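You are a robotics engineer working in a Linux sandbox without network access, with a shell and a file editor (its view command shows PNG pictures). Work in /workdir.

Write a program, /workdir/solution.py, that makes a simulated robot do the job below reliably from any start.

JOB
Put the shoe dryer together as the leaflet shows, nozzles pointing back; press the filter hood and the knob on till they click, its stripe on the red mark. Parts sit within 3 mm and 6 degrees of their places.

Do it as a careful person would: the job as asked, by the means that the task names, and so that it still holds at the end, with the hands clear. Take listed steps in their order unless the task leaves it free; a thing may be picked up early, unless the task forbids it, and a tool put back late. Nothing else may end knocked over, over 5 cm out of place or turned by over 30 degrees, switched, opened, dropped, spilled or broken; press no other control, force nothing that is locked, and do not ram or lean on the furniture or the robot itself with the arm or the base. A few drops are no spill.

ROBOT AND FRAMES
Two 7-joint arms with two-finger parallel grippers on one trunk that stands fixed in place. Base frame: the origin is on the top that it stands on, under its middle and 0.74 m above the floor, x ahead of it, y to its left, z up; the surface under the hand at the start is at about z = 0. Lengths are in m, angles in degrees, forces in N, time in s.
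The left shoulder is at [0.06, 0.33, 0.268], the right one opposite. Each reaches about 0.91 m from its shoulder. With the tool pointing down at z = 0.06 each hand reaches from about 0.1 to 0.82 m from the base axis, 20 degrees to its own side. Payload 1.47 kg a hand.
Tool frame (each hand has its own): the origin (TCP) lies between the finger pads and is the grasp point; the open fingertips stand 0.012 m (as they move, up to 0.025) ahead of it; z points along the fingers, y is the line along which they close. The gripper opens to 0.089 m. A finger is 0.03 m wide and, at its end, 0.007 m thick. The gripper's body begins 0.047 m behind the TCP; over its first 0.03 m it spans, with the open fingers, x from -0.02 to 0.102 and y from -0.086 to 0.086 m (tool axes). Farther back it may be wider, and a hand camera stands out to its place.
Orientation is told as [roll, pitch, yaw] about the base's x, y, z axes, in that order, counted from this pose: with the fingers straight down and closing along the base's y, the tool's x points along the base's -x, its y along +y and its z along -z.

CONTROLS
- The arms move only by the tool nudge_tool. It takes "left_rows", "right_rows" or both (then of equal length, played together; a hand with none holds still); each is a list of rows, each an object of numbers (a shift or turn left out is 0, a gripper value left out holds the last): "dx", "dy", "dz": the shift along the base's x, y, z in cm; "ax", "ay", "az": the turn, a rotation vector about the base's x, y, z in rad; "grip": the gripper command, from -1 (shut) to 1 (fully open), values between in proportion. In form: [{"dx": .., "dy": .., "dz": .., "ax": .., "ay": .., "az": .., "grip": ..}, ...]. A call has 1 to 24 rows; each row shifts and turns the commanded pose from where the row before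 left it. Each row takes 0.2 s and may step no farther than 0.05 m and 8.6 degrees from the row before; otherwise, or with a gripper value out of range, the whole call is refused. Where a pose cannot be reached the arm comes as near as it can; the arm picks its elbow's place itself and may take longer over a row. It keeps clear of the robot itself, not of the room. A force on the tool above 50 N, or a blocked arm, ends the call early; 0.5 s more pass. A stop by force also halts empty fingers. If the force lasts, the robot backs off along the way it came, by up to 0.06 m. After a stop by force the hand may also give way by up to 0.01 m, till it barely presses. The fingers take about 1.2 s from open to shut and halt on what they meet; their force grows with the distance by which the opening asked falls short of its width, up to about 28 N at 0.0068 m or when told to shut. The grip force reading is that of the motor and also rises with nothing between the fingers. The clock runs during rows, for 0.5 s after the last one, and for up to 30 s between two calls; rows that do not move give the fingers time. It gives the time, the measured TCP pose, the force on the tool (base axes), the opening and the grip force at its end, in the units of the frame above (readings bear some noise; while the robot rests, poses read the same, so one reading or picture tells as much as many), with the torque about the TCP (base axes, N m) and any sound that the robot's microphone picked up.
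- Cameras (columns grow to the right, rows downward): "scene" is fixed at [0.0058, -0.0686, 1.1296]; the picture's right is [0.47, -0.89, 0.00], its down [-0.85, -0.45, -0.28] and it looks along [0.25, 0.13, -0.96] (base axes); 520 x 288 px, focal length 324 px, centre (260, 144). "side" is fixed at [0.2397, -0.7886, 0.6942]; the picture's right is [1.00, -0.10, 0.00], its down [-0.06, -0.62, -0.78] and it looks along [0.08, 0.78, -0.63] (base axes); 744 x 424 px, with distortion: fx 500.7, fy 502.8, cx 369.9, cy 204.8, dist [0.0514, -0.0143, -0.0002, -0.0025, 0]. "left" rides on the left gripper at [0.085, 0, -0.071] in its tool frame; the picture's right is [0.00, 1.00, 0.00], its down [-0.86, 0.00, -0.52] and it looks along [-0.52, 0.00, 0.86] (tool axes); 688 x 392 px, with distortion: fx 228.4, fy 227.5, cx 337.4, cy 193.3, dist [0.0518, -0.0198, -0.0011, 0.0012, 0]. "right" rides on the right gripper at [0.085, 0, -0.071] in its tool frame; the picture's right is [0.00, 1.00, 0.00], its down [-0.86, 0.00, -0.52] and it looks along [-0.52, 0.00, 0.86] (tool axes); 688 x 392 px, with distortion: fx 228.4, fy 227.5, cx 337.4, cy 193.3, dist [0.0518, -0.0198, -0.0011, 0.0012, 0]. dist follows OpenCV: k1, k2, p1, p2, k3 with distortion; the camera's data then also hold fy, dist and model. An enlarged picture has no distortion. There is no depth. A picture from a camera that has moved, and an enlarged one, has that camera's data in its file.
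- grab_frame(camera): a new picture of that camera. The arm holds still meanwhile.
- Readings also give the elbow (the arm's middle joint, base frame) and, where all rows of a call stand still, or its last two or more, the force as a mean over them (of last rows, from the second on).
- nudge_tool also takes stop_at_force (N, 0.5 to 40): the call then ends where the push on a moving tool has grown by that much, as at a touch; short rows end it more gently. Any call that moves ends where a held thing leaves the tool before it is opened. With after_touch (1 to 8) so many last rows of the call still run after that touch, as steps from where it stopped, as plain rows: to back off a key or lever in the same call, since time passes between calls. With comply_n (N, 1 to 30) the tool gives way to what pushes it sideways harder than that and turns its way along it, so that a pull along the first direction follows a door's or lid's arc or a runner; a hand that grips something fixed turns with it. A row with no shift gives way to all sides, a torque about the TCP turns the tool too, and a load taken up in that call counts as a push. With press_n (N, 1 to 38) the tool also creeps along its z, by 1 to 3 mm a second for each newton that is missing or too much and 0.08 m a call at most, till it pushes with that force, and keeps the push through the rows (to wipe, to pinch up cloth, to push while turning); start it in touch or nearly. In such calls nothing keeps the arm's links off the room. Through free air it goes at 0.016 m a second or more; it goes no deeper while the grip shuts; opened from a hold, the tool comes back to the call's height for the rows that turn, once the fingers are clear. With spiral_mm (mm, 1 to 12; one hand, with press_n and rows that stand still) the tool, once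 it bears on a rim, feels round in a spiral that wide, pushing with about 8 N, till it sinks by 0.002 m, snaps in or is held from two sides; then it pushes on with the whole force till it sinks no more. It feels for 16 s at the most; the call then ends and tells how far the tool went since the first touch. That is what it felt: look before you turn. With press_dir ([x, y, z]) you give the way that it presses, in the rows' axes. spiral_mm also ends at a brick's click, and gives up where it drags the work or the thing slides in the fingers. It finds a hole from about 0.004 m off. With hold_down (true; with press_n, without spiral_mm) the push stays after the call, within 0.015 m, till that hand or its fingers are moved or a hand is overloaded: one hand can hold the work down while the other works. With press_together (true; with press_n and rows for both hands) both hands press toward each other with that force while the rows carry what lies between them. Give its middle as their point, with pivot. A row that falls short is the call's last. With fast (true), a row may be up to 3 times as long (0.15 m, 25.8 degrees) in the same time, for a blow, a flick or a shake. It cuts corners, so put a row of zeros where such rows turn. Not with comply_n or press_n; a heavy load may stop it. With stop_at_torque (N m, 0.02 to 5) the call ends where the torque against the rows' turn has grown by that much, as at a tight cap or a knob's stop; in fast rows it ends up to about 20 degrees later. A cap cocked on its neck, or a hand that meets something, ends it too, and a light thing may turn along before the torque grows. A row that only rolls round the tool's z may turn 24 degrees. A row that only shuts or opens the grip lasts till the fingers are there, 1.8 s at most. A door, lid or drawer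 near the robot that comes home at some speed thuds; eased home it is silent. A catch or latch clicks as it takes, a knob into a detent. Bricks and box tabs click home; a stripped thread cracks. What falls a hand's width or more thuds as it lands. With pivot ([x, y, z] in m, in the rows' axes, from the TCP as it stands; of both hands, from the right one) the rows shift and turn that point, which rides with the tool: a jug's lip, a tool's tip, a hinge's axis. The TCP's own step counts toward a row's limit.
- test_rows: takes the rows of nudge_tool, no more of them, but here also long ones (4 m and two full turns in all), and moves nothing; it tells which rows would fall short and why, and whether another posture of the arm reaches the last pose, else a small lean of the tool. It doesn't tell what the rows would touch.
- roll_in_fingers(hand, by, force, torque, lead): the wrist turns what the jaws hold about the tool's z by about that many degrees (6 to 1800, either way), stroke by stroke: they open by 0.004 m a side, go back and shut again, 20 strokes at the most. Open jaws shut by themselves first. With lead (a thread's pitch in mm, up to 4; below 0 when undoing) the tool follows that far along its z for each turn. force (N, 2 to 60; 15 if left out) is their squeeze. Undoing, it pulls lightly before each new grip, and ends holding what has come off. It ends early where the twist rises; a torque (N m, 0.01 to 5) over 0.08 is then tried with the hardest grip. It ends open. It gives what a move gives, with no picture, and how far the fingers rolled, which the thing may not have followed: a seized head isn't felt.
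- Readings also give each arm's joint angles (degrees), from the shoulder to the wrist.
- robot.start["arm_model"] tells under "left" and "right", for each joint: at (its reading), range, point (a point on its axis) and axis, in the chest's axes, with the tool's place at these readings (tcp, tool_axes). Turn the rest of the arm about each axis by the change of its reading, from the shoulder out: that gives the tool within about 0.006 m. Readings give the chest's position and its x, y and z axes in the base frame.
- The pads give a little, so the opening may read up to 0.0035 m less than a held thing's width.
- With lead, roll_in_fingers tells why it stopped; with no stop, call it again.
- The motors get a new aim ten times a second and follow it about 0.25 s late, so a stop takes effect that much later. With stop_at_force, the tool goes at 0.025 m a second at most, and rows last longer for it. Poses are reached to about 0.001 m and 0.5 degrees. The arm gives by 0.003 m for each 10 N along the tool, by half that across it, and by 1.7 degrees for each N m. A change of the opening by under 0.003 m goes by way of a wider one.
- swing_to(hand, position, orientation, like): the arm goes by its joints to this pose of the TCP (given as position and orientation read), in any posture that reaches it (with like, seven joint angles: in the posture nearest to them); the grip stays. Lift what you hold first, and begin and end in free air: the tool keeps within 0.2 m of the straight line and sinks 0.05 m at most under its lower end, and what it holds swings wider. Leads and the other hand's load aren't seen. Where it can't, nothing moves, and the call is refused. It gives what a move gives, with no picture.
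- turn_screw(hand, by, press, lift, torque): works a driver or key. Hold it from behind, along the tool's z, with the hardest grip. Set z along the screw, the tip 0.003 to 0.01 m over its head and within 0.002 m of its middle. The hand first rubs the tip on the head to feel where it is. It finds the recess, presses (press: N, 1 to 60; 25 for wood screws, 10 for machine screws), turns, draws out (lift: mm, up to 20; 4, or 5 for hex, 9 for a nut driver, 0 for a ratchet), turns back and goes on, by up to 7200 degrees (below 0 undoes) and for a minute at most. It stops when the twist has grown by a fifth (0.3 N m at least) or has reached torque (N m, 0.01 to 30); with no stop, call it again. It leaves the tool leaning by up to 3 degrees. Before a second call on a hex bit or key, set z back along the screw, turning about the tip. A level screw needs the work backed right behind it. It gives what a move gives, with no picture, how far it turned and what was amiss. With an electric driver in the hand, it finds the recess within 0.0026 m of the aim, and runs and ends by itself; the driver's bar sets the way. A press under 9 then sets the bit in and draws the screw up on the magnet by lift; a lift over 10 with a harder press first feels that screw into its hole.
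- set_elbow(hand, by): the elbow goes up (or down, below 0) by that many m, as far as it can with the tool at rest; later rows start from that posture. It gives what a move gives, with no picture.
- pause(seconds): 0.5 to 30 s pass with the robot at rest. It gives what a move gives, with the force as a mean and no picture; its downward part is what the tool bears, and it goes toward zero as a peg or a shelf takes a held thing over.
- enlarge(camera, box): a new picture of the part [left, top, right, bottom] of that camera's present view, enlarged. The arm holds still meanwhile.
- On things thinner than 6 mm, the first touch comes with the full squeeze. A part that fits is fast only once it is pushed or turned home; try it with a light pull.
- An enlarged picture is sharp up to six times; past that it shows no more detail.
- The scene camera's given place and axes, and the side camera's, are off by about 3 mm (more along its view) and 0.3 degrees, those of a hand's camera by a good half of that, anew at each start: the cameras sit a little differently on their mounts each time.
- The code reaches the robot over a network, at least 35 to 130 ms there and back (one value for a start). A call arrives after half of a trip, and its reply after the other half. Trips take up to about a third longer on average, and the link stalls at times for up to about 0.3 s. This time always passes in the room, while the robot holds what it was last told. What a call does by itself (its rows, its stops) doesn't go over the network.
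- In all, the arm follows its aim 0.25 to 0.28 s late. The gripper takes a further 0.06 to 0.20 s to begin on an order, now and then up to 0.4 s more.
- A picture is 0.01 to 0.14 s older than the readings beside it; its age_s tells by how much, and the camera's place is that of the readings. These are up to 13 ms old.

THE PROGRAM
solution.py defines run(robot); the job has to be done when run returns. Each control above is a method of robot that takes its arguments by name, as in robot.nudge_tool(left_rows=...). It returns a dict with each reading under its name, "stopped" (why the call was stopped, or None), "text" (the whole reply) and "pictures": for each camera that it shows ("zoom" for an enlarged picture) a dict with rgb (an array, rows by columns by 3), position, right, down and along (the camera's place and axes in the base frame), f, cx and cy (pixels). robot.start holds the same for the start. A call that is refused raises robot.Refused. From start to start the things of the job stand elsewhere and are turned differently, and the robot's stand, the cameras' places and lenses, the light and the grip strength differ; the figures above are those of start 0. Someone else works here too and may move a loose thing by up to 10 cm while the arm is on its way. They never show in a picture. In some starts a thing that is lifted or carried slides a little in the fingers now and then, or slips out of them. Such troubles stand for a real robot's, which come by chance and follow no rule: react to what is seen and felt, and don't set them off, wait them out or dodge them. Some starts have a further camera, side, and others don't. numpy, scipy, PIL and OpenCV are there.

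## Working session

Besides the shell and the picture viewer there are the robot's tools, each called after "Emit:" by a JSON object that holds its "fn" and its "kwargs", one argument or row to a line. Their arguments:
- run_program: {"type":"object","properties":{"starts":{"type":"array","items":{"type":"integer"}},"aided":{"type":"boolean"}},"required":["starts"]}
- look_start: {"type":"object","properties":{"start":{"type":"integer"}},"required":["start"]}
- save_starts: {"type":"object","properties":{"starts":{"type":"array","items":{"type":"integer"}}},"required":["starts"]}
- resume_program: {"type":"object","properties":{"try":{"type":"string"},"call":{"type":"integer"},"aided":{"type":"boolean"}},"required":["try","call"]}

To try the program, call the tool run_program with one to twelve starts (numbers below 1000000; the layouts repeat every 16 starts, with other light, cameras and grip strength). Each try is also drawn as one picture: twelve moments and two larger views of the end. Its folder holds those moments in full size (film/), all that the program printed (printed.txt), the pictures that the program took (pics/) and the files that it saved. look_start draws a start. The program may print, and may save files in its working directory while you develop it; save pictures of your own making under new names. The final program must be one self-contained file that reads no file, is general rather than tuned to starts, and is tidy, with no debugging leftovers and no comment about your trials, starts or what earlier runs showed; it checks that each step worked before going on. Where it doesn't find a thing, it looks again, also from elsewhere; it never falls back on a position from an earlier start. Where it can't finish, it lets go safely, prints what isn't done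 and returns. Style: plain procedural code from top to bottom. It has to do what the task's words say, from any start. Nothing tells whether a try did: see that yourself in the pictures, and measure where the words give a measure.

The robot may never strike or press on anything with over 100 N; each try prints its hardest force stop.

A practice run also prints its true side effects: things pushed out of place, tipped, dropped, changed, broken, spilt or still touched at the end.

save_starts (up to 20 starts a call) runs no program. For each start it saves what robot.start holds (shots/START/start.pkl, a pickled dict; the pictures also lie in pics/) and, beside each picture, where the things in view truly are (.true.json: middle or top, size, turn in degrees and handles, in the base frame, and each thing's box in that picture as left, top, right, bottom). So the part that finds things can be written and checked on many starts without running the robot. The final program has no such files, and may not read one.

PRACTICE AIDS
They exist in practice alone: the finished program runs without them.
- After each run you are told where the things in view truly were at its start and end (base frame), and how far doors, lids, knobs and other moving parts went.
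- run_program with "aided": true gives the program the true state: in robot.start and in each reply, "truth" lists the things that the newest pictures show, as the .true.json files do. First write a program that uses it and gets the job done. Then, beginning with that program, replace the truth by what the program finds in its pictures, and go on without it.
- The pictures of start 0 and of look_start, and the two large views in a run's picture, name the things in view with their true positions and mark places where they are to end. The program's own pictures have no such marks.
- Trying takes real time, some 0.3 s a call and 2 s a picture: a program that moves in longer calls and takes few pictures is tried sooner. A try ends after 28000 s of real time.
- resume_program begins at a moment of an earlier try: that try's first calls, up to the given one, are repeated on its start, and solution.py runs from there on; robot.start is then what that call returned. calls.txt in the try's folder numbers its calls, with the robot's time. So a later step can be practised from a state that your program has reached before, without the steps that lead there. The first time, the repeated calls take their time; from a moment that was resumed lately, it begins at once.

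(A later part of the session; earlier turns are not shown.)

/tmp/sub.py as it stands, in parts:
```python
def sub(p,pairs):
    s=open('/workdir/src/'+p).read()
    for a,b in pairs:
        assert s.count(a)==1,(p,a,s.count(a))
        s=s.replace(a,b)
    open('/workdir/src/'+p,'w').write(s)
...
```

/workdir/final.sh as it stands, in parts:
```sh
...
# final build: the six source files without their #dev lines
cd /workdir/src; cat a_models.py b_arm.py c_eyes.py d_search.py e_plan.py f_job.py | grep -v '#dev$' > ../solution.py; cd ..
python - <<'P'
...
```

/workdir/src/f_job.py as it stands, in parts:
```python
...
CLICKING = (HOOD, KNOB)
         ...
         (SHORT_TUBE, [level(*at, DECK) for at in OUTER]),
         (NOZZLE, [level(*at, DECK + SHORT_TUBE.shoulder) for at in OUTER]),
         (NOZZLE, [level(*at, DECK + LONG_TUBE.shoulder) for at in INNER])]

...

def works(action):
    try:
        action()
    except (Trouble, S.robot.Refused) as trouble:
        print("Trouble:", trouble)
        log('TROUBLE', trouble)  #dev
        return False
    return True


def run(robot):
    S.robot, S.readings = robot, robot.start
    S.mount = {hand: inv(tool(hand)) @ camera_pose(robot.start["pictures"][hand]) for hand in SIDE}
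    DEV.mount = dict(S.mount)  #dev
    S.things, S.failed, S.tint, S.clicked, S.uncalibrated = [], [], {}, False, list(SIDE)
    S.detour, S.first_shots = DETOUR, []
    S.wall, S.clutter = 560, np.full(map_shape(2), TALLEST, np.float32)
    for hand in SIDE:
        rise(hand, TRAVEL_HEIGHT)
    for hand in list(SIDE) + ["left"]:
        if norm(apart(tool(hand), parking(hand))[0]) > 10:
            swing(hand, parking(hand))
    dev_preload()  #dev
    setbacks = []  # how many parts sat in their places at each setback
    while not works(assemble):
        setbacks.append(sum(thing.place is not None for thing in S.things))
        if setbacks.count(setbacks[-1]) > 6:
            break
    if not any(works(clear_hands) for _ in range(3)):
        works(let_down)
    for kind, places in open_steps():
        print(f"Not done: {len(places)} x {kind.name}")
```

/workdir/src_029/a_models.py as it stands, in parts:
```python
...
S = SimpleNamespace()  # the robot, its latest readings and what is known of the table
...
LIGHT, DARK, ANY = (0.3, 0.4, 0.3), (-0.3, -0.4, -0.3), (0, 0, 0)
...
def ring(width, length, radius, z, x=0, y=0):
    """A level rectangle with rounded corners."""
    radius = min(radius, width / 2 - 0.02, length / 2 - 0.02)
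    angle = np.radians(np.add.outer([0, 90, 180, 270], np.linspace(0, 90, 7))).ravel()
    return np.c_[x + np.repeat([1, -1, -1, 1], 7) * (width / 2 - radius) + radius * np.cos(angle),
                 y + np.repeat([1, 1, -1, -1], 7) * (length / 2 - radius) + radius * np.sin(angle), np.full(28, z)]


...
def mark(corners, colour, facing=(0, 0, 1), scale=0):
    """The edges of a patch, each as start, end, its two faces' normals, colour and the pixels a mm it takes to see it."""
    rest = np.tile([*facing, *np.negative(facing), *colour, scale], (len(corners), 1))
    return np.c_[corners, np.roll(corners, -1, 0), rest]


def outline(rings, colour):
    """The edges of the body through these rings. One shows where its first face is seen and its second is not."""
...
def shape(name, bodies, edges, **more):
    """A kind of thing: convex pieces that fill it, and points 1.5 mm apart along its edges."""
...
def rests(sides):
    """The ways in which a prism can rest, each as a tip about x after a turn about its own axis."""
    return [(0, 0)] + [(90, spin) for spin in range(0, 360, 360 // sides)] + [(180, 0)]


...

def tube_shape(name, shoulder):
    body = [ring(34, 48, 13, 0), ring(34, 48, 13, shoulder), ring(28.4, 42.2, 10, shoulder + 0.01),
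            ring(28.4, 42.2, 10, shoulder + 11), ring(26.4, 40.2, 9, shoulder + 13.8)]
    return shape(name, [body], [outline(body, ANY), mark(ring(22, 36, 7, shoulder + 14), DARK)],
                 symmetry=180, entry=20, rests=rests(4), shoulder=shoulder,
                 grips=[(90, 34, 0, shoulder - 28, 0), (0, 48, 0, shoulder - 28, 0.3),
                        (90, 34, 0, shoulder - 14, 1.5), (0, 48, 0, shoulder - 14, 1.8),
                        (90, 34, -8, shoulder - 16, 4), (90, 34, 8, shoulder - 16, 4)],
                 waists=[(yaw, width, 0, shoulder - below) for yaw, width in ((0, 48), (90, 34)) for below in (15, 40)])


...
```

Emit:
{"fn": "run_program", "kwargs": {
  "starts": [64,65,68,70,73,74,75,76]
}}

```text
start 64: the program ran to its end; ended at 844 s after 492 calls; force stops 0; side effects: none; picture: runs/032_start64/film.png
truly, at the start (base frame, m): shoe dryer base middle [0.27, 0.039, 0.038], turned 135.0 degrees; short air tube middle [0.331, 0.279, 0.045], turned 39.0 degrees; shoe nozzle middle [0.377, 0.424, 0.043], turned 105.0 degrees; long air tube middle [0.322, 0.501, 0.07], turned -103.0 degrees; shoe nozzle middle [0.426, 0.329, 0.043], turned 77.0 degrees; long air tube middle [0.505, -0.238, 0.07], turned -133.0 degrees; shoe nozzle middle [0.267, -0.193, 0.043], turned -116.0 degrees; short air tube middle [0.299, -0.372, 0.045], turned 24.0 degrees; shoe nozzle middle [0.358, -0.229, 0.043], turned -179.0 degrees; air filter middle [0.173, 0.251, 0.01], turned 164.0 degrees; scent cartridge middle [0.244, -0.266, 0.02], turned 31.0 degrees; filter hood middle [0.636, 0.42, 0.013], turned -82.0 degrees; timer knob middle [0.552, -0.307, 0.009], turned 179.0 degrees; leaflet middle [0.62, 0.091, 0.133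], turned -91.0 degrees; new brush middle [0.41, -0.465, 0.063], turned 0.0 degrees; wheel cradle middle [0.41, -0.465, 0.013], turned -90.0 degrees
truly, at the end (base frame, m): shoe dryer base middle [0.27, 0.039, 0.038], turned 135.0 degrees; short air tube middle [0.159, 0.093, 0.101], turned 135.0 degrees; shoe nozzle middle [0.256, -0.032, 0.224], turned 135.0 degrees; long air tube middle [0.27, -0.017, 0.126], turned 135.0 degrees; shoe nozzle middle [0.2, 0.023, 0.224], turned 135.0 degrees; long air tube middle [0.215, 0.038, 0.126], turned -45.0 degrees; shoe nozzle middle [0.31, -0.086, 0.174], turned 135.0 degrees; short air tube middle [0.325, -0.072, 0.101], turned 135.0 degrees; shoe nozzle middle [0.145, 0.078, 0.174], turned 136.0 degrees; air filter middle [0.363, 0.006, 0.066], turned 135.0 degrees; scent cartridge middle [0.291, 0.078, 0.076], turned -144.0 degrees; filter hood middle [0.362, 0.007, 0.069], turned 136.0 degrees; timer knob middle [0.233, 0.136, 0.065], turned 136.0 degrees; end cap middle [0.285, -0.61, 0.095], turned 90.0 degrees; shaft spacer middle [0.285, -0.63, 0.095], turned 90.0 degrees; new brush middle [0.41, -0.465, 0.063], turned 0.0 degrees

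start 65: the program ran to its end; ended at 1008 s after 546 calls; force stops 0; side effects: none; picture: runs/032_start65/film.png
truly, at the start (base frame, m): shoe dryer base middle [0.173, 0.075, 0.038], turned 98.0 degrees; short air tube middle [0.457, 0.515, 0.045], turned -158.0 degrees; shoe nozzle middle [0.406, 0.402, 0.043], turned 64.0 degrees; long air tube middle [0.304, 0.582, 0.07], turned 148.0 degrees; shoe nozzle middle [0.255, 0.406, 0.043], turned -60.0 degrees; long air tube middle [0.308, -0.163, 0.07], turned 37.0 degrees; shoe nozzle middle [0.369, -0.044, 0.043], turned 125.0 degrees; short air tube middle [0.411, -0.149, 0.045], turned 28.0 degrees; shoe nozzle middle [0.331, -0.261, 0.043], turned 152.0 degrees; air filter middle [0.222, 0.516, 0.01], turned 106.0 degrees; scent cartridge middle [0.337, 0.134, 0.02], turned 138.0 degrees; filter hood middle [0.025, 0.456, 0.013], turned -33.0 degrees; timer knob middle [0.021, -0.132, 0.009], turned -166.0 degrees; wall brush middle [0.086, 0.835, 0.096], turned -90.0 degrees; wall brush middle [0.011, 0.835, 0.096], turned -90.0 degrees; lint filter middle [0.166, 0.835, 0.096], turned -90.0 degrees
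truly, at the end (base frame, m): shoe dryer base middle [0.173, 0.075, 0.038], turned 98.0 degrees; short air tube middle [0.117, 0.185, 0.101], turned -82.0 degrees; shoe nozzle middle [0.108, 0.105, 0.224], turned 98.0 degrees; long air tube middle [0.128, 0.108, 0.126], turned -81.0 degrees; shoe nozzle middle [0.13, -0.05, 0.174], turned 98.0 degrees; long air tube middle [0.14, 0.031, 0.126], turned -83.0 degrees; shoe nozzle middle [0.096, 0.182, 0.174], turned 98.0 degrees; short air tube middle [0.151, -0.047, 0.101], turned -82.0 degrees; shoe nozzle middle [0.119, 0.028, 0.224], turned 98.0 degrees; air filter middle [0.228, -0.007, 0.066], turned -82.0 degrees; scent cartridge middle [0.213, 0.093, 0.076], turned 118.0 degrees; filter hood middle [0.227, -0.006, 0.069], turned 98.0 degrees; timer knob middle [0.201, 0.175, 0.065], turned 98.0 degrees; end cap middle [0.185, -0.51, 0.095], turned 90.0 degrees; shaft spacer middle [0.185, -0.53, 0.095], turned 90.0 degrees; worn brush middle [0.185, -0.556, 0.095], turned -90.0 degrees

start 68: the program ran to its end; ended at 935 s after 530 calls; force stops 0; side effects: none; picture: runs/032_start68/film.png
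truly, at the start (base frame, m): shoe dryer base middle [0.38, -0.01, 0.038], turned -86.0 degrees; short air tube middle [0.487, 0.274, 0.045], turned -164.0 degrees; shoe nozzle middle [0.394, 0.368, 0.043], turned 45.0 degrees; long air tube middle [0.408, 0.229, 0.07], turned -27.0 degrees; shoe nozzle middle [0.242, 0.231, 0.043], turned -156.0 degrees; long air tube middle [0.193, -0.234, 0.07], turned 143.0 degrees; shoe nozzle middle [0.402, -0.284, 0.043], turned 67.0 degrees; short air tube middle [0.421, -0.423, 0.045], turned 175.0 degrees; shoe nozzle middle [0.27, -0.405, 0.043], turned 48.0 degrees; air filter middle [0.172, -0.016, 0.01], turned 10.0 degrees; scent cartridge middle [0.59, -0.283, 0.02], turned -117.0 degrees; filter hood middle [0.222, 0.095, 0.013], turned 114.0 degrees; timer knob middle [0.172, -0.104, 0.009], turned -174.0 degrees; leaflet middle [0.629, 0.016, 0.133], turned -90.0 degrees; new brush middle [0.41, -0.515, 0.063], turned 0.0 degrees; wheel cradle middle [0.41, -0.515, 0.013], turned -90.0 degrees
truly, at the end (base frame, m): shoe dryer base middle [0.38, -0.01, 0.038], turned -86.0 degrees; short air tube middle [0.412, 0.11, 0.101], turned -86.0 degrees; shoe nozzle middle [0.443, -0.045, 0.224], turned -87.0 degrees; long air tube middle [0.417, 0.032, 0.126], turned 95.0 degrees; shoe nozzle middle [0.432, 0.112, 0.174], turned -85.0 degrees; long air tube middle [0.423, -0.046, 0.126], turned 93.0 degrees; shoe nozzle middle [0.437, 0.034, 0.224], turned -85.0 degrees; short air tube middle [0.428, -0.123, 0.101], turned -86.0 degrees; shoe nozzle middle [0.449, -0.122, 0.174], turned -86.0 degrees; air filter middle [0.331, 0.075, 0.066], turned -86.0 degrees; scent cartridge middle [0.339, -0.025, 0.076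], turned -92.0 degrees; filter hood middle [0.332, 0.075, 0.069], turned -86.0 degrees; timer knob middle [0.345, -0.107, 0.065], turned -86.0 degrees; new brush middle [0.41, -0.515, 0.063], turned 0.0 degrees; end cap middle [0.285, -0.66, 0.095], turned 90.0 degrees; shaft spacer middle [0.285, -0.68, 0.095], turned 90.0 degrees

start 70: the program ran to its end; ended at 817 s after 483 calls; force stops 0; side effects: none; picture: runs/032_start70/film.png
truly, at the start (base frame, m): shoe dryer base middle [0.406, -0.074, 0.038], turned -93.0 degrees; short air tube middle [0.303, 0.195, 0.045], turned -122.0 degrees; shoe nozzle middle [0.42, 0.29, 0.043], turned 99.0 degrees; long air tube middle [0.387, 0.177, 0.07], turned -108.0 degrees; shoe nozzle middle [0.564, 0.19, 0.043], turned -144.0 degrees; long air tube middle [0.473, -0.344, 0.07], turned 71.0 degrees; shoe nozzle middle [0.365, -0.293, 0.043], turned -96.0 degrees; short air tube middle [0.263, -0.386, 0.045], turned -33.0 degrees; shoe nozzle middle [0.576, -0.412, 0.043], turned -145.0 degrees; air filter middle [0.179, -0.074, 0.01], turned -122.0 degrees; scent cartridge middle [0.206, -0.493, 0.02], turned 120.0 degrees; filter hood middle [0.148, 0.206, 0.013], turned -120.0 degrees; timer knob middle [0.227, -0.198, 0.009], turned -89.0 degrees; new brush middle [0.41, -0.615, 0.063], turned 0.0 degrees; leaflet middle [0.628, -0.101, 0.133], turned -90.0 degrees; wheel cradle middle [0.41, -0.615, 0.013], turned -90.0 degrees
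truly, at the end (base frame, m): shoe dryer base middle [0.406, -0.074, 0.038], turned -93.0 degrees; short air tube middle [0.452, 0.041, 0.101], turned 87.0 degrees; shoe nozzle middle [0.468, -0.038, 0.224], turned -93.0 degrees; long air tube middle [0.447, -0.037, 0.126], turned 88.0 degrees; shoe nozzle middle [0.473, 0.04, 0.174], turned -93.0 degrees; long air tube middle [0.443, -0.115, 0.126], turned -93.0 degrees; shoe nozzle middle [0.461, -0.194, 0.174], turned -92.0 degrees; short air tube middle [0.44, -0.193, 0.101], turned -93.0 degrees; shoe nozzle middle [0.464, -0.116, 0.224], turned -93.0 degrees; air filter middle [0.368, 0.016, 0.066], turned 87.0 degrees; scent cartridge middle [0.363, -0.084, 0.076], turned 156.0 degrees; filter hood middle [0.368, 0.016, 0.069], turned -93.0 degrees; timer knob middle [0.359, -0.167, 0.065], turned -92.0 degrees; lint filter middle [0.266, 0.585, 0.096], turned -90.0 degrees; wall brush middle [0.336, 0.585, 0.096], turned -90.0 degrees; wall brush middle [0.111, 0.585, 0.096], turned -90.0 degrees

start 73: the program ran to its end; ended at 830 s after 477 calls; force stops 0; side effects: none; picture: runs/032_start73/film.png
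truly, at the start (base frame, m): shoe dryer base middle [0.35, 0.045, 0.038], turned -90.0 degrees; short air tube middle [0.48, 0.292, 0.045], turned -12.0 degrees; shoe nozzle middle [0.379, 0.394, 0.043], turned 123.0 degrees; long air tube middle [0.487, 0.182, 0.07], turned 9.0 degrees; shoe nozzle middle [0.165, 0.205, 0.043], turned 99.0 degrees; long air tube middle [0.322, -0.163, 0.07], turned -133.0 degrees; shoe nozzle middle [0.177, 0.117, 0.043], turned -89.0 degrees; short air tube middle [0.341, -0.39, 0.045], turned 103.0 degrees; shoe nozzle middle [0.513, -0.295, 0.043], turned -179.0 degrees; air filter middle [0.342, 0.278, 0.01], turned -68.0 degrees; scent cartridge middle [0.391, -0.225, 0.02], turned 94.0 degrees; filter hood middle [0.263, 0.257, 0.013], turned -92.0 degrees; timer knob middle [0.194, -0.209, 0.009], turned 155.0 degrees; lint filter middle [0.266, 0.735, 0.096], turned -90.0 degrees; wall brush middle [0.336, 0.735, 0.096], turned -90.0 degrees; wall brush middle [0.186, 0.735, 0.096], turned -90.0 degrees
truly, at the end (base frame, m): shoe dryer base middle [0.35, 0.045, 0.038], turned -90.0 degrees; short air tube middle [0.39, 0.162, 0.101], turned -90.0 degrees; shoe nozzle middle [0.411, 0.084, 0.224], turned -90.0 degrees; long air tube middle [0.39, 0.084, 0.126], turned 90.0 degrees; shoe nozzle middle [0.41, 0.162, 0.174], turned -90.0 degrees; long air tube middle [0.39, 0.006, 0.126], turned -91.0 degrees; shoe nozzle middle [0.41, -0.072, 0.174], turned -90.0 degrees; short air tube middle [0.389, -0.072, 0.101], turned 90.0 degrees; shoe nozzle middle [0.41, 0.005, 0.224], turned -90.0 degrees; air filter middle [0.308, 0.133, 0.066], turned 90.0 degrees; scent cartridge middle [0.308, 0.034, 0.076], turned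 -80.0 degrees; filter hood middle [0.308, 0.133, 0.069], turned 90.0 degrees; timer knob middle [0.308, -0.05, 0.065], turned -90.0 degrees; end cap middle [0.285, -0.61, 0.095], turned 90.0 degrees; shaft spacer middle [0.285, -0.63, 0.095], turned 90.0 degrees; new brush middle [0.41, -0.465, 0.063], turned 0.0 degrees

start 74: the program ran to its end; ended at 1068 s after 585 calls; force stops 0; side effects: none; picture: runs/032_start74/film.png
truly, at the start (base frame, m): shoe dryer base middle [0.335, -0.006, 0.038], turned -79.0 degrees; short air tube middle [0.176, 0.405, 0.045], turned -133.0 degrees; shoe nozzle middle [0.158, 0.207, 0.043], turned -88.0 degrees; long air tube middle [0.489, 0.108, 0.07], turned 22.0 degrees; shoe nozzle middle [0.291, 0.268, 0.043], turned -98.0 degrees; long air tube middle [0.524, -0.246, 0.07], turned -65.0 degrees; shoe nozzle middle [0.097, -0.201, 0.043], turned 158.0 degrees; short air tube middle [0.426, -0.228, 0.045], turned 87.0 degrees; shoe nozzle middle [0.311, -0.321, 0.043], turned -118.0 degrees; air filter middle [0.136, -0.073, 0.01], turned -73.0 degrees; scent cartridge middle [0.138, 0.017, 0.02], turned -158.0 degrees; filter hood middle [0.544, 0.346, 0.013], turned -98.0 degrees; timer knob middle [0.465, -0.377, 0.009], turned 82.0 degrees; new brush middle [0.41, -0.515, 0.063], turned 0.0 degrees; wheel cradle middle [0.41, -0.515, 0.013], turned -90.0 degrees; leaflet middle [0.63, 0.037, 0.133], turned -90.0 degrees
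truly, at the end (base frame, m): shoe dryer base middle [0.335, -0.006, 0.038], turned -79.0 degrees; short air tube middle [0.352, 0.116, 0.101], turned -79.0 degrees; shoe nozzle middle [0.372, 0.121, 0.174], turned -79.0 degrees; long air tube middle [0.367, 0.04, 0.126], turned -79.0 degrees; shoe nozzle middle [0.387, 0.043, 0.224], turned -80.0 degrees; long air tube middle [0.381, -0.037, 0.126], turned 100.0 degrees; shoe nozzle middle [0.416, -0.11, 0.174], turned -80.0 degrees; short air tube middle [0.396, -0.114, 0.101], turned -80.0 degrees; shoe nozzle middle [0.401, -0.033, 0.224], turned -80.0 degrees; air filter middle [0.278, 0.073, 0.066], turned 101.0 degrees; scent cartridge middle [0.295, -0.026, 0.076], turned -16.0 degrees; filter hood middle [0.277, 0.072, 0.069], turned 101.0 degrees; timer knob middle [0.311, -0.107, 0.065], turned -78.0 degrees; new brush middle [0.41, -0.515, 0.063], turned 0.0 degrees; end cap middle [0.285, -0.66, 0.095], turned 90.0 degrees; shaft spacer middle [0.285, -0.68, 0.095], turned 90.0 degrees
Trouble: the knob is not where it was seen

start 75: the program ran to its end; ended at 876 s after 511 calls; force stops 0; side effects: none; picture: runs/032_start75/film.png
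truly, at the start (base frame, m): shoe dryer base middle [0.226, 0.06, 0.038], turned 134.0 degrees; short air tube middle [0.446, 0.177, 0.045], turned 103.0 degrees; shoe nozzle middle [0.134, 0.497, 0.043], turned 23.0 degrees; long air tube middle [0.45, 0.085, 0.07], turned -170.0 degrees; shoe nozzle middle [0.318, 0.338, 0.043], turned 9.0 degrees; long air tube middle [0.282, -0.188, 0.07], turned 155.0 degrees; shoe nozzle middle [0.446, -0.008, 0.043], turned -177.0 degrees; short air tube middle [0.566, -0.155, 0.045], turned 14.0 degrees; shoe nozzle middle [0.385, -0.239, 0.043], turned 23.0 degrees; air filter middle [0.209, 0.353, 0.01], turned -60.0 degrees; scent cartridge middle [0.203, -0.187, 0.02], turned -121.0 degrees; filter hood middle [0.528, 0.453, 0.013], turned -6.0 degrees; timer knob middle [0.307, -0.313, 0.009], turned 138.0 degrees; leaflet middle [0.629, 0.11, 0.133], turned -88.0 degrees; new brush middle [0.41, -0.415, 0.063], turned 0.0 degrees; wheel cradle middle [0.41, -0.415, 0.013], turned -90.0 degrees
truly, at the end (base frame, m): shoe dryer base middle [0.226, 0.06, 0.038], turned 134.0 degrees; short air tube middle [0.278, -0.052, 0.101], turned 134.0 degrees; shoe nozzle middle [0.264, -0.067, 0.174], turned 134.0 degrees; long air tube middle [0.224, 0.004, 0.126], turned 134.0 degrees; shoe nozzle middle [0.155, 0.046, 0.224], turned 135.0 degrees; long air tube middle [0.17, 0.06, 0.126], turned -46.0 degrees; shoe nozzle middle [0.101, 0.102, 0.174], turned 134.0 degrees; short air tube middle [0.116, 0.117, 0.101], turned 134.0 degrees; shoe nozzle middle [0.209, -0.01, 0.224], turned 132.0 degrees; air filter middle [0.317, 0.026, 0.066], turned 134.0 degrees; scent cartridge middle [0.248, 0.098, 0.076], turned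 29.0 degrees; filter hood middle [0.317, 0.026, 0.069], turned -46.0 degrees; timer knob middle [0.19, 0.158, 0.065], turned 134.0 degrees; end cap middle [0.285, -0.56, 0.095], turned 90.0 degrees; shaft spacer middle [0.285, -0.58, 0.095], turned 90.0 degrees; worn brush middle [0.285, -0.606, 0.095], turned -90.0 degrees

start 76: the program ran to its end; ended at 892 s after 487 calls; force stops 0; side effects: none; picture: runs/032_start76/film.png
truly, at the start (base frame, m): shoe dryer base middle [0.343, 0.108, 0.038], turned -15.0 degrees; short air tube middle [0.463, 0.503, 0.045], turned -28.0 degrees; shoe nozzle middle [0.349, 0.329, 0.043], turned -8.0 degrees; long air tube middle [0.261, 0.397, 0.07], turned 3.0 degrees; shoe nozzle middle [0.205, 0.309, 0.043], turned -91.0 degrees; long air tube middle [0.477, -0.202, 0.07], turned 18.0 degrees; shoe nozzle middle [0.367, -0.125, 0.043], turned -16.0 degrees; short air tube middle [0.174, -0.178, 0.045], turned -108.0 degrees; shoe nozzle middle [0.316, -0.283, 0.043], turned 168.0 degrees; air filter middle [0.455, 0.309, 0.01], turned -27.0 degrees; scent cartridge middle [0.109, 0.049, 0.02], turned 5.0 degrees; filter hood middle [0.092, 0.505, 0.013], turned 67.0 degrees; timer knob middle [0.576, -0.137, 0.009], turned 2.0 degrees; leaflet middle [0.637, 0.109, 0.133], turned -92.0 degrees
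truly, at the end (base frame, m): shoe dryer base middle [0.343, 0.108, 0.038], turned -15.0 degrees; short air tube middle [0.241, 0.178, 0.101], turned 165.0 degrees; shoe nozzle middle [0.473, 0.135, 0.174], turned -15.0 degrees; long air tube middle [0.392, 0.136, 0.126], turned -16.0 degrees; shoe nozzle middle [0.246, 0.198, 0.174], turned -15.0 degrees; long air tube middle [0.316, 0.157, 0.126], turned -16.0 degrees; shoe nozzle middle [0.397, 0.156, 0.224], turned -15.0 degrees; short air tube middle [0.467, 0.116, 0.101], turned 165.0 degrees; shoe nozzle middle [0.321, 0.177, 0.224], turned -16.0 degrees; air filter middle [0.247, 0.092, 0.066], turned -16.0 degrees; scent cartridge middle [0.343, 0.064, 0.076], turned 81.0 degrees; filter hood middle [0.247, 0.091, 0.069], turned -16.0 degrees; timer knob middle [0.424, 0.042, 0.065], turned -16.0 degrees; end cap middle [0.285, -0.56, 0.095], turned 90.0 degrees; shaft spacer middle [0.285, -0.58, 0.095], turned 90.0 degrees; worn brush middle [0.285, -0.606, 0.095], turned -90.0 degrees
```

```bash
cd /workdir/dev; cat > /tmp/e1.py <<'P'
from sub import *
sub('f_job.py',[
('''def works(action):
    try:
        action()
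    except (Trouble, S.robot.Refused) as trouble:
''','''def works(action):
    """Tell whether an action runs through. Whatever stops it, the hands must still be cleared afterwards."""
    try:
        action()
    except Exception as trouble:
'''),
('''        print(f"Not done: {len(places)} x {kind.name}")
''','''        print(f"Not done: {len(places)} x {kind.name}")
    for thing in S.things:
        if thing.kind in CLICKING and thing.place is not None and not thing.clicked:
            print(f"Not done: the {thing.kind.name} is in its place, but it was not heard to click")
'''),
])
sub('a_models.py',[
('''def tube_shape(name, shoulder):
    body = [ring(34, 48, 13, 0), ring(34, 48, 13, shoulder), ring(28.4, 42.2, 10, shoulder + 0.01),
            ring(28.4, 42.2, 10, shoulder + 11), ring(26.4, 40.2, 9, shoulder + 13.8)]
    return shape(name, [body], [outline(body, ANY), mark(ring(22, 36, 7, shoulder + 14), DARK)],
                 symmetry=180, entry=20, rests=rests(4), shoulder=shoulder,
                 grips=[(90, 34, 0, shoulder - 28, 0), (0, 48, 0, shoulder - 28, 0.3),
                        (90, 34, 0, shoulder - 14, 1.5), (0, 48, 0, shoulder - 14, 1.8),
                        (90, 34, -8, shoulder - 16, 4), (90, 34, 8, shoulder - 16, 4)],
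                 waists=[(yaw, width, 0, shoulder - below) for yaw, width in ((0, 48), (90, 34)) for below in (15, 40)])
''','''def tube_shape(name, ledge):
    """ledge is the height at which the tube narrows and a nozzle comes to rest."""
    body = [ring(34, 48, 13, 0), ring(34, 48, 13, ledge), ring(28.4, 42.2, 10, ledge + 0.01),
            ring(28.4, 42.2, 10, ledge + 11), ring(26.4, 40.2, 9, ledge + 13.8)]
    return shape(name, [body], [outline(body, ANY), mark(ring(22, 36, 7, ledge + 14), DARK)],
                 symmetry=180, entry=20, rests=rests(4), ledge=ledge,
                 grips=[(90, 34, 0, ledge - 28, 0), (0, 48, 0, ledge - 28, 0.3),
                        (90, 34, 0, ledge - 14, 1.5), (0, 48, 0, ledge - 14, 1.8),
                        (90, 34, -8, ledge - 16, 4), (90, 34, 8, ledge - 16, 4)],
                 waists=[(yaw, width, 0, ledge - below) for yaw, width in ((0, 48), (90, 34)) for below in (15, 40)])
'''),
])
sub('f_job.py',[('SHORT_TUBE.shoulder','SHORT_TUBE.ledge'),('LONG_TUBE.shoulder','LONG_TUBE.ledge')])
P
PYTHONPATH=. python /tmp/e1.py; cd ..; ./final.sh 2>&1 | grep -v pyflakes; python dev/lint.py | grep -v "'at'"; grep -n "\.shoulder" solution.py; diff final_031.py solution.py | grep -c '^>' ; grep -n "#" solution.py | grep -v "# ----" | cut -c1-170; tail -45 solution.py
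```

```text
 1655 10956 82619 solution.py
0
unused globals ['run']
tips_ahead shadows {'opening'}
fit shadows {'calibrate'}
clutter_map unused {'layer'}
attrs never read []
17
17:S = SimpleNamespace()  # the robot, its latest readings and what is known of the table
74:# How red, green and blue change across an edge, from outside to inside. ANY stands for any change.
222:# symmetry: the smallest turn that leaves a part as it was; entry: how far it slides in or on;
223:# grips: the closing direction, the width there, the place along y, the fingertips' height and a cost;
224:# waists: where to hold it when it has fallen, as closing direction, width, and the place along y and z.
282:# Joints 5 and 6 are kept well inside their ranges, so that the wrist never has to flip over.
580:    if kind in (FILTER, HOOD):  # their stripes also match when they are off by one or two
741:    footing = ~clear[0] | ~clear[8] & (map_places(4)[..., 0] > 150)  # things stand on the table or hang low over it
768:SLACK, WIDE_SLACK = 8, 16  # how much wider than a part the fingers open
769:RUN_UP = 40  # how far the hand goes along its fingers to reach a fallen part
770:DETOUR = 25  # the cost of laying a fallen part down again; it grows each time
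994:        touches.append((top.mean(0), 0, 90 * (thing.kind in (NOZZLE, CARTRIDGE, KNOB)), True))  # rounded tops give no hold
1026:            sag = max(0, min(first[2, 3], last[2, 3]) - 45 - min(at[2, 3] for at in way))  # swing_to refuses more
1157:    if max(score for score, _ in poses) < 0.6:  # it may lean on something
1222:    for thing in sorted(placed, key=top_of, reverse=True):  # a falling part may have knocked another one off
1270:    if not arrived and norm(apart(tool(hand), T)[0][:2]) > 20:  # the arm found no way from where it was
1339:    caution = 1.8 if thing.grasp.run_up else 1  # a part held any way up shows fewer edges that tell
1423:        if S.clicked or in_place(kind, thing.pose, goal, kind.entry / 2):  # that far in, it settles when let go
1466:    S.failed.append((hand, T))  # should the part stay, another way is tried next
1536:    for thing in [thing for rank, thing in ranks if rank > 25]:  # the growing dryer would hem it in
1644:    setbacks = []  # how many parts sat in their places at each setback
        if fallen := next(filter(has_fallen, S.things), None):
            stand_up(fallen)
        elif open_steps():
            advance(open_steps()[0][0])
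    need(not open_steps(), "the parts don't get to their places")
    shots = close_shots(moved(S.base.pose, (0, 20, 130)), 190)[1]
    move_base(fit(shots, BASE, S.base.pose, but(S.base), (5, 2.5, 1.5, 1)))
    for thing in but(S.base):
        if likeness(shots, thing.kind, thing.pose, but(thing))[1] > 150:
            check(thing, shots)


def works(action):
    """Tell whether an action runs through. Whatever stops it, the hands must still be cleared afterwards."""
    try:
        action()
    except Exception as trouble:
        print("Trouble:", trouble)
        return False
    return True


def run(robot):
    S.robot, S.readings = robot, robot.start
    S.mount = {hand: inv(tool(hand)) @ camera_pose(robot.start["pictures"][hand]) for hand in SIDE}
    S.things, S.failed, S.tint, S.clicked, S.uncalibrated = [], [], {}, False, list(SIDE)
    S.detour, S.first_shots = DETOUR, []
    S.wall, S.clutter = 560, np.full(map_shape(2), TALLEST, np.float32)
    for hand in SIDE:
        rise(hand, TRAVEL_HEIGHT)
    for hand in list(SIDE) + ["left"]:
        if norm(apart(tool(hand), parking(hand))[0]) > 10:
            swing(hand, parking(hand))
    setbacks = []  # how many parts sat in their places at each setback
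    while not works(assemble):
        setbacks.append(sum(thing.place is not None for thing in S.things))
        if setbacks.count(setbacks[-1]) > 6:
            break
    if not any(works(clear_hands) for _ in range(3)):
        works(let_down)
    for kind, places in open_steps():
        print(f"Not done: {len(places)} x {kind.name}")
    for thing in S.things:
        if thing.kind in CLICKING and thing.place is not None and not thing.clicked:
            print(f"Not done: the {thing.kind.name} is in its place, but it was not heard to click")
```

Emit:
{"fn": "run_program", "kwargs": {
  "starts": [80,81,82,83,84,85,86,87]
}}

```text
start 80: the program ran to its end; ended at 1075 s after 592 calls; force stops 0; side effects: none; picture: runs/033_start80/film.png
truly, at the start (base frame, m): shoe dryer base middle [0.27, 0.039, 0.038], turned 135.0 degrees; short air tube middle [0.331, 0.279, 0.045], turned 39.0 degrees; shoe nozzle middle [0.377, 0.424, 0.043], turned 105.0 degrees; long air tube middle [0.322, 0.501, 0.07], turned -103.0 degrees; shoe nozzle middle [0.426, 0.329, 0.043], turned 77.0 degrees; long air tube middle [0.505, -0.238, 0.07], turned -133.0 degrees; shoe nozzle middle [0.267, -0.193, 0.043], turned -116.0 degrees; short air tube middle [0.299, -0.372, 0.045], turned 24.0 degrees; shoe nozzle middle [0.358, -0.229, 0.043], turned -179.0 degrees; air filter middle [0.173, 0.251, 0.01], turned 164.0 degrees; scent cartridge middle [0.244, -0.266, 0.02], turned 31.0 degrees; filter hood middle [0.636, 0.42, 0.013], turned -82.0 degrees; timer knob middle [0.552, -0.307, 0.009], turned 179.0 degrees; leaflet middle [0.62, 0.091, 0.133], turned -91.0 degrees
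truly, at the end (base frame, m): shoe dryer base middle [0.27, 0.039, 0.038], turned 135.0 degrees; short air tube middle [0.159, 0.093, 0.101], turned 135.0 degrees; shoe nozzle middle [0.255, -0.031, 0.224], turned 135.0 degrees; long air tube middle [0.215, 0.038, 0.126], turned -45.0 degrees; shoe nozzle middle [0.2, 0.023, 0.224], turned 135.0 degrees; long air tube middle [0.27, -0.017, 0.126], turned -45.0 degrees; shoe nozzle middle [0.311, -0.086, 0.174], turned 135.0 degrees; short air tube middle [0.325, -0.071, 0.101], turned -45.0 degrees; shoe nozzle middle [0.144, 0.079, 0.174], turned 135.0 degrees; scent cartridge middle [0.291, 0.078, 0.076], turned 9.0 degrees; filter hood middle [0.362, 0.007, 0.069], turned 135.0 degrees; timer knob middle [0.232, 0.136, 0.065], turned 136.0 degrees; end cap middle [0.285, -0.61, 0.095], turned 90.0 degrees; shaft spacer middle [0.285, -0.63, 0.095], turned 90.0 degrees; new brush middle [0.41, -0.465, 0.063], turned 0.0 degrees; worn brush middle [0.285, -0.656, 0.095], turned -90.0 degrees
Trouble: the filter hood is not where it was seen

start 81: the program ran to its end; ended at 913 s after 474 calls; force stops 0; side effects: none; picture: runs/033_start81/film.png
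truly, at the start (base frame, m): shoe dryer base middle [0.173, 0.075, 0.038], turned 98.0 degrees; short air tube middle [0.457, 0.516, 0.045], turned -158.0 degrees; shoe nozzle middle [0.405, 0.402, 0.043], turned 64.0 degrees; long air tube middle [0.304, 0.582, 0.07], turned 148.0 degrees; shoe nozzle middle [0.255, 0.406, 0.043], turned -60.0 degrees; long air tube middle [0.308, -0.163, 0.07], turned 37.0 degrees; shoe nozzle middle [0.369, -0.044, 0.043], turned 125.0 degrees; short air tube middle [0.411, -0.149, 0.045], turned 28.0 degrees; shoe nozzle middle [0.331, -0.261, 0.043], turned 152.0 degrees; air filter middle [0.222, 0.516, 0.01], turned 106.0 degrees; scent cartridge middle [0.336, 0.134, 0.02], turned 138.0 degrees; filter hood middle [0.025, 0.456, 0.013], turned -33.0 degrees; timer knob middle [0.021, -0.132, 0.009], turned -166.0 degrees; leaflet middle [0.542, 0.135, 0.133], turned -90.0 degrees
truly, at the end (base frame, m): shoe dryer base middle [0.173, 0.075, 0.038], turned 98.0 degrees; short air tube middle [0.117, 0.185, 0.101], turned 98.0 degrees; shoe nozzle middle [0.108, 0.105, 0.224], turned 99.0 degrees; long air tube middle [0.128, 0.108, 0.126], turned 99.0 degrees; shoe nozzle middle [0.129, -0.049, 0.174], turned 98.0 degrees; long air tube middle [0.139, 0.031, 0.126], turned 98.0 degrees; shoe nozzle middle [0.097, 0.183, 0.174], turned 98.0 degrees; short air tube middle [0.15, -0.047, 0.101], turned -82.0 degrees; shoe nozzle middle [0.119, 0.028, 0.224], turned 98.0 degrees; air filter middle [0.228, -0.007, 0.066], turned 98.0 degrees; scent cartridge middle [0.214, 0.092, 0.076], turned 145.0 degrees; filter hood middle [0.227, -0.006, 0.069], turned 98.0 degrees; timer knob middle [0.201, 0.175, 0.065], turned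 98.0 degrees; end cap middle [0.185, -0.51, 0.095], turned 90.0 degrees; shaft spacer middle [0.185, -0.53, 0.095], turned 90.0 degrees; worn brush middle [0.185, -0.556, 0.095], turned -90.0 degrees

start 82: the program ran to its end; ended at 748 s after 437 calls; force stops 0; side effects: none; picture: runs/033_start82/film.png
truly, at the start (base frame, m): shoe dryer base middle [0.35, -0.005, 0.038], turned -90.0 degrees; short air tube middle [0.188, 0.327, 0.045], turned -155.0 degrees; shoe nozzle middle [0.413, 0.348, 0.043], turned -51.0 degrees; long air tube middle [0.52, 0.312, 0.07], turned 88.0 degrees; shoe nozzle middle [0.323, 0.236, 0.043], turned -84.0 degrees; long air tube middle [0.406, -0.302, 0.07], turned -160.0 degrees; shoe nozzle middle [0.166, -0.235, 0.043], turned 141.0 degrees; short air tube middle [0.498, -0.402, 0.045], turned -34.0 degrees; shoe nozzle middle [0.315, -0.398, 0.043], turned 131.0 degrees; air filter middle [0.133, 0.226, 0.01], turned -122.0 degrees; scent cartridge middle [0.469, -0.014, 0.02], turned -96.0 degrees; filter hood middle [0.112, 0.008, 0.013], turned 117.0 degrees; timer knob middle [0.216, -0.067, 0.009], turned 34.0 degrees; leaflet middle [0.615, -0.001, 0.133], turned -85.0 degrees
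truly, at the end (base frame, m): shoe dryer base middle [0.35, -0.005, 0.038], turned -90.0 degrees; short air tube middle [0.188, 0.327, 0.045], turned -155.0 degrees; shoe nozzle middle [0.413, 0.348, 0.043], turned -51.0 degrees; long air tube middle [0.52, 0.312, 0.07], turned 88.0 degrees; shoe nozzle middle [0.323, 0.236, 0.043], turned -84.0 degrees; long air tube middle [0.406, -0.302, 0.07], turned -160.0 degrees; shoe nozzle middle [0.166, -0.235, 0.043], turned 141.0 degrees; short air tube middle [0.498, -0.402, 0.045], turned -34.0 degrees; shoe nozzle middle [0.315, -0.398, 0.043], turned 131.0 degrees; air filter middle [0.308, 0.083, 0.066], turned 90.0 degrees; scent cartridge middle [0.288, -0.254, 0.013], turned 120.0 degrees; filter hood middle [0.308, 0.083, 0.069], turned 90.0 degrees; timer knob middle [0.216, -0.067, 0.009], turned 34.0 degrees; new brush middle [0.41, -0.515, 0.063], turned 0.0 degrees; end cap middle [0.285, -0.66, 0.095], turned 90.0 degrees; shaft spacer middle [0.285, -0.68, 0.095], turned 90.0 degrees
Trouble: the cartridge slipped from the fingers
Trouble: the right hand didn't get to where it should
Trouble: the right hand didn't get to where it should
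Trouble: the right hand didn't get to where it should
Trouble: the right hand didn't get to where it should
Trouble: the right hand didn't get to where it should
Trouble: the right hand didn't get to where it should
Trouble: the right hand didn't get to where it should
Trouble: the right hand didn't get to where it should
Trouble: the right hand didn't get to where it should
Not done: 1 x cartridge
Not done: 1 x knob
Not done: 2 x long tube
Not done: 2 x short tube
Not done: 2 x nozzle
Not done: 2 x nozzle

start 83: the program ran to its end; ended at 851 s after 485 calls; force stops 0; side effects: none; picture: runs/033_start83/film.png
truly, at the start (base frame, m): shoe dryer base middle [0.375, 0.022, 0.038], turned -98.0 degrees; short air tube middle [0.325, 0.324, 0.045], turned 175.0 degrees; shoe nozzle middle [0.418, 0.43, 0.043], turned 43.0 degrees; long air tube middle [0.444, 0.255, 0.07], turned 1.0 degrees; shoe nozzle middle [0.33, 0.232, 0.043], turned -80.0 degrees; long air tube middle [0.527, -0.208, 0.07], turned -57.0 degrees; shoe nozzle middle [0.352, -0.272, 0.043], turned -155.0 degrees; short air tube middle [0.244, -0.243, 0.045], turned 141.0 degrees; shoe nozzle middle [0.488, -0.304, 0.043], turned 55.0 degrees; air filter middle [0.209, 0.073, 0.01], turned 121.0 degrees; scent cartridge middle [0.383, -0.404, 0.02], turned -138.0 degrees; filter hood middle [0.193, 0.398, 0.013], turned -134.0 degrees; timer knob middle [0.227, -0.371, 0.009], turned 85.0 degrees; leaflet middle [0.628, 0.077, 0.133], turned -93.0 degrees; new brush middle [0.41, -0.515, 0.063], turned 0.0 degrees; wheel cradle middle [0.41, -0.515, 0.013], turned -90.0 degrees
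truly, at the end (base frame, m): shoe dryer base middle [0.375, 0.022, 0.038], turned -98.0 degrees; short air tube middle [0.43, 0.132, 0.101], turned -97.0 degrees; shoe nozzle middle [0.43, -0.025, 0.224], turned -97.0 degrees; long air tube middle [0.409, -0.022, 0.126], turned -97.0 degrees; shoe nozzle middle [0.451, 0.129, 0.174], turned -97.0 degrees; long air tube middle [0.42, 0.055, 0.126], turned 82.0 degrees; shoe nozzle middle [0.44, 0.053, 0.224], turned -97.0 degrees; short air tube middle [0.398, -0.099, 0.101], turned -97.0 degrees; shoe nozzle middle [0.418, -0.102, 0.174], turned -97.0 degrees; air filter middle [0.345, 0.114, 0.066], turned 82.0 degrees; scent cartridge middle [0.332, 0.015, 0.076], turned 85.0 degrees; filter hood middle [0.345, 0.115, 0.069], turned -98.0 degrees; timer knob middle [0.32, -0.067, 0.065], turned -97.0 degrees; new brush middle [0.41, -0.515, 0.063], turned 0.0 degrees; end cap middle [0.285, -0.66, 0.095], turned 90.0 degrees; shaft spacer middle [0.285, -0.68, 0.095], turned 90.0 degrees

start 84: the program ran to its end; ended at 913 s after 503 calls; force stops 0; side effects: none; picture: runs/033_start84/film.png
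truly, at the start (base frame, m): shoe dryer base middle [0.38, -0.01, 0.038], turned -86.0 degrees; short air tube middle [0.487, 0.274, 0.045], turned -164.0 degrees; shoe nozzle middle [0.394, 0.368, 0.043], turned 45.0 degrees; long air tube middle [0.408, 0.229, 0.07], turned -27.0 degrees; shoe nozzle middle [0.242, 0.231, 0.043], turned -156.0 degrees; long air tube middle [0.193, -0.234, 0.07], turned 143.0 degrees; shoe nozzle middle [0.402, -0.284, 0.043], turned 67.0 degrees; short air tube middle [0.421, -0.423, 0.045], turned 175.0 degrees; shoe nozzle middle [0.27, -0.405, 0.043], turned 48.0 degrees; air filter middle [0.172, -0.016, 0.01], turned 10.0 degrees; scent cartridge middle [0.59, -0.283, 0.02], turned -117.0 degrees; filter hood middle [0.222, 0.095, 0.013], turned 114.0 degrees; timer knob middle [0.172, -0.104, 0.009], turned -174.0 degrees; new brush middle [0.41, -0.515, 0.063], turned 0.0 degrees; leaflet middle [0.629, 0.016, 0.133], turned -90.0 degrees; wheel cradle middle [0.41, -0.515, 0.013], turned -90.0 degrees
truly, at the end (base frame, m): shoe dryer base middle [0.38, -0.009, 0.038], turned -86.0 degrees; short air tube middle [0.412, 0.11, 0.101], turned 94.0 degrees; shoe nozzle middle [0.443, -0.044, 0.224], turned -86.0 degrees; long air tube middle [0.417, 0.032, 0.126], turned 94.0 degrees; shoe nozzle middle [0.432, 0.112, 0.174], turned -85.0 degrees; long air tube middle [0.423, -0.046, 0.126], turned 94.0 degrees; shoe nozzle middle [0.437, 0.034, 0.224], turned -85.0 degrees; short air tube middle [0.428, -0.123, 0.101], turned -86.0 degrees; shoe nozzle middle [0.449, -0.122, 0.174], turned -87.0 degrees; air filter middle [0.332, 0.075, 0.066], turned -86.0 degrees; scent cartridge middle [0.339, -0.024, 0.076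], turned 79.0 degrees; filter hood middle [0.332, 0.075, 0.069], turned -86.0 degrees; timer knob middle [0.345, -0.107, 0.065], turned -87.0 degrees; new brush middle [0.41, -0.515, 0.063], turned 0.0 degrees; end cap middle [0.285, -0.66, 0.095], turned 90.0 degrees; shaft spacer middle [0.285, -0.68, 0.095], turned 90.0 degrees

start 85: the program ran to its end; ended at 1284 s after 655 calls; force stops 0; side effects: none; picture: runs/033_start85/film.png
truly, at the start (base frame, m): shoe dryer base middle [0.338, -0.077, 0.038], turned -91.0 degrees; short air tube middle [0.386, 0.349, 0.045], turned -50.0 degrees; shoe nozzle middle [0.355, 0.214, 0.043], turned 112.0 degrees; long air tube middle [0.483, 0.037, 0.07], turned -74.0 degrees; shoe nozzle middle [0.397, 0.123, 0.043], turned -98.0 degrees; long air tube middle [0.065, -0.445, 0.07], turned 156.0 degrees; shoe nozzle middle [0.274, -0.319, 0.043], turned -30.0 degrees; short air tube middle [0.542, -0.472, 0.045], turned 29.0 degrees; shoe nozzle middle [0.242, -0.445, 0.043], turned 68.0 degrees; air filter middle [0.513, 0.217, 0.01], turned -97.0 degrees; scent cartridge middle [0.185, -0.145, 0.02], turned -175.0 degrees; filter hood middle [0.237, 0.31, 0.013], turned 98.0 degrees; timer knob middle [0.192, -0.27, 0.009], turned 4.0 degrees; leaflet middle [0.639, -0.07, 0.133], turned -91.0 degrees; new brush middle [0.41, -0.615, 0.063], turned 0.0 degrees
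truly, at the end (base frame, m): shoe dryer base middle [0.338, -0.077, 0.038], turned -91.0 degrees; short air tube middle [0.381, 0.039, 0.101], turned 89.0 degrees; shoe nozzle middle [0.401, 0.038, 0.174], turned -91.0 degrees; long air tube middle [0.376, -0.117, 0.126], turned 89.0 degrees; shoe nozzle middle [0.397, -0.117, 0.224], turned -91.0 degrees; long air tube middle [0.378, -0.039, 0.126], turned 88.0 degrees; shoe nozzle middle [0.396, -0.196, 0.174], turned -92.0 degrees; short air tube middle [0.375, -0.195, 0.101], turned 89.0 degrees; shoe nozzle middle [0.399, -0.039, 0.224], turned -91.0 degrees; air filter middle [0.297, 0.012, 0.066], turned -91.0 degrees; scent cartridge middle [0.296, -0.088, 0.076], turned 115.0 degrees; filter hood middle [0.298, 0.012, 0.069], turned 89.0 degrees; timer knob middle [0.293, -0.171, 0.065], turned -91.0 degrees; lint filter middle [0.266, 0.585, 0.096], turned -90.0 degrees; wall brush middle [0.336, 0.585, 0.096], turned -90.0 degrees; wall brush middle [0.186, 0.585, 0.096], turned -90.0 degrees
Trouble: the nozzle is not where it was seen

start 86: the program ran to its end; ended at 901 s after 488 calls; force stops 0; side effects: none; picture: runs/033_start86/film.png
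truly, at the start (base frame, m): shoe dryer base middle [0.406, -0.074, 0.038], turned -93.0 degrees; short air tube middle [0.303, 0.195, 0.045], turned -122.0 degrees; shoe nozzle middle [0.42, 0.29, 0.043], turned 99.0 degrees; long air tube middle [0.387, 0.177, 0.07], turned -108.0 degrees; shoe nozzle middle [0.564, 0.19, 0.043], turned -144.0 degrees; long air tube middle [0.473, -0.344, 0.07], turned 71.0 degrees; shoe nozzle middle [0.365, -0.293, 0.043], turned -96.0 degrees; short air tube middle [0.263, -0.386, 0.045], turned -33.0 degrees; shoe nozzle middle [0.576, -0.412, 0.043], turned -145.0 degrees; air filter middle [0.179, -0.074, 0.01], turned -122.0 degrees; scent cartridge middle [0.206, -0.493, 0.02], turned 120.0 degrees; filter hood middle [0.148, 0.206, 0.013], turned -120.0 degrees; timer knob middle [0.227, -0.198, 0.009], turned -89.0 degrees; leaflet middle [0.628, -0.101, 0.133], turned -90.0 degrees; new brush middle [0.41, -0.615, 0.063], turned 0.0 degrees; wheel cradle middle [0.41, -0.615, 0.013], turned -90.0 degrees
truly, at the end (base frame, m): shoe dryer base middle [0.406, -0.074, 0.038], turned -93.0 degrees; short air tube middle [0.451, 0.041, 0.101], turned 87.0 degrees; shoe nozzle middle [0.468, -0.038, 0.224], turned -92.0 degrees; long air tube middle [0.447, -0.037, 0.126], turned 88.0 degrees; shoe nozzle middle [0.471, 0.04, 0.174], turned -93.0 degrees; long air tube middle [0.444, -0.115, 0.126], turned -92.0 degrees; shoe nozzle middle [0.46, -0.194, 0.174], turned -92.0 degrees; short air tube middle [0.44, -0.193, 0.101], turned -92.0 degrees; shoe nozzle middle [0.464, -0.116, 0.224], turned -92.0 degrees; air filter middle [0.367, 0.016, 0.066], turned 87.0 degrees; scent cartridge middle [0.364, -0.084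, 0.076], turned 94.0 degrees; filter hood middle [0.368, 0.016, 0.069], turned -92.0 degrees; timer knob middle [0.359, -0.167, 0.065], turned -93.0 degrees; lint filter middle [0.266, 0.585, 0.096], turned -90.0 degrees; wall brush middle [0.336, 0.585, 0.096], turned -90.0 degrees; wall brush middle [0.186, 0.585, 0.096], turned -90.0 degrees

start 87: the program ran to its end; ended at 879 s after 491 calls; force stops 0; side effects: none; picture: runs/033_start87/film.png
truly, at the start (base frame, m): shoe dryer base middle [0.34, 0.033, 0.038], turned 173.0 degrees; short air tube middle [0.193, 0.278, 0.045], turned -8.0 degrees; shoe nozzle middle [0.109, 0.209, 0.043], turned 95.0 degrees; long air tube middle [0.386, 0.436, 0.07], turned 157.0 degrees; shoe nozzle middle [0.43, 0.32, 0.043], turned 153.0 degrees; long air tube middle [0.598, -0.209, 0.07], turned 134.0 degrees; shoe nozzle middle [0.43, -0.199, 0.043], turned 177.0 degrees; short air tube middle [0.354, -0.149, 0.045], turned -109.0 degrees; shoe nozzle middle [0.311, -0.308, 0.043], turned -174.0 degrees; air filter middle [0.429, 0.214, 0.01], turned 158.0 degrees; scent cartridge middle [0.275, -0.149, 0.02], turned 36.0 degrees; filter hood middle [0.3, 0.38, 0.013], turned 84.0 degrees; timer knob middle [0.162, -0.178, 0.009], turned -26.0 degrees; leaflet middle [0.629, 0.077, 0.133], turned -92.0 degrees
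truly, at the end (base frame, m): shoe dryer base middle [0.34, 0.032, 0.038], turned 173.0 degrees; short air tube middle [0.219, 0.008, 0.101], turned 173.0 degrees; shoe nozzle middle [0.216, -0.013, 0.174], turned 173.0 degrees; long air tube middle [0.373, -0.012, 0.126], turned 173.0 degrees; shoe nozzle middle [0.371, -0.033, 0.224], turned 173.0 degrees; long air tube middle [0.296, -0.002, 0.126], turned 173.0 degrees; shoe nozzle middle [0.448, -0.043, 0.174], turned 173.0 degrees; short air tube middle [0.451, -0.022, 0.101], turned 173.0 degrees; shoe nozzle middle [0.293, -0.023, 0.224], turned 172.0 degrees; air filter middle [0.432, 0.062, 0.066], turned 173.0 degrees; scent cartridge middle [0.333, 0.075, 0.076], turned -178.0 degrees; filter hood middle [0.432, 0.063, 0.069], turned 173.0 degrees; timer knob middle [0.251, 0.086, 0.065], turned 173.0 degrees; end cap middle [0.285, -0.61, 0.095], turned 90.0 degrees; shaft spacer middle [0.285, -0.63, 0.095], turned 90.0 degrees; new brush middle [0.41, -0.465, 0.063], turned 0.0 degrees
```

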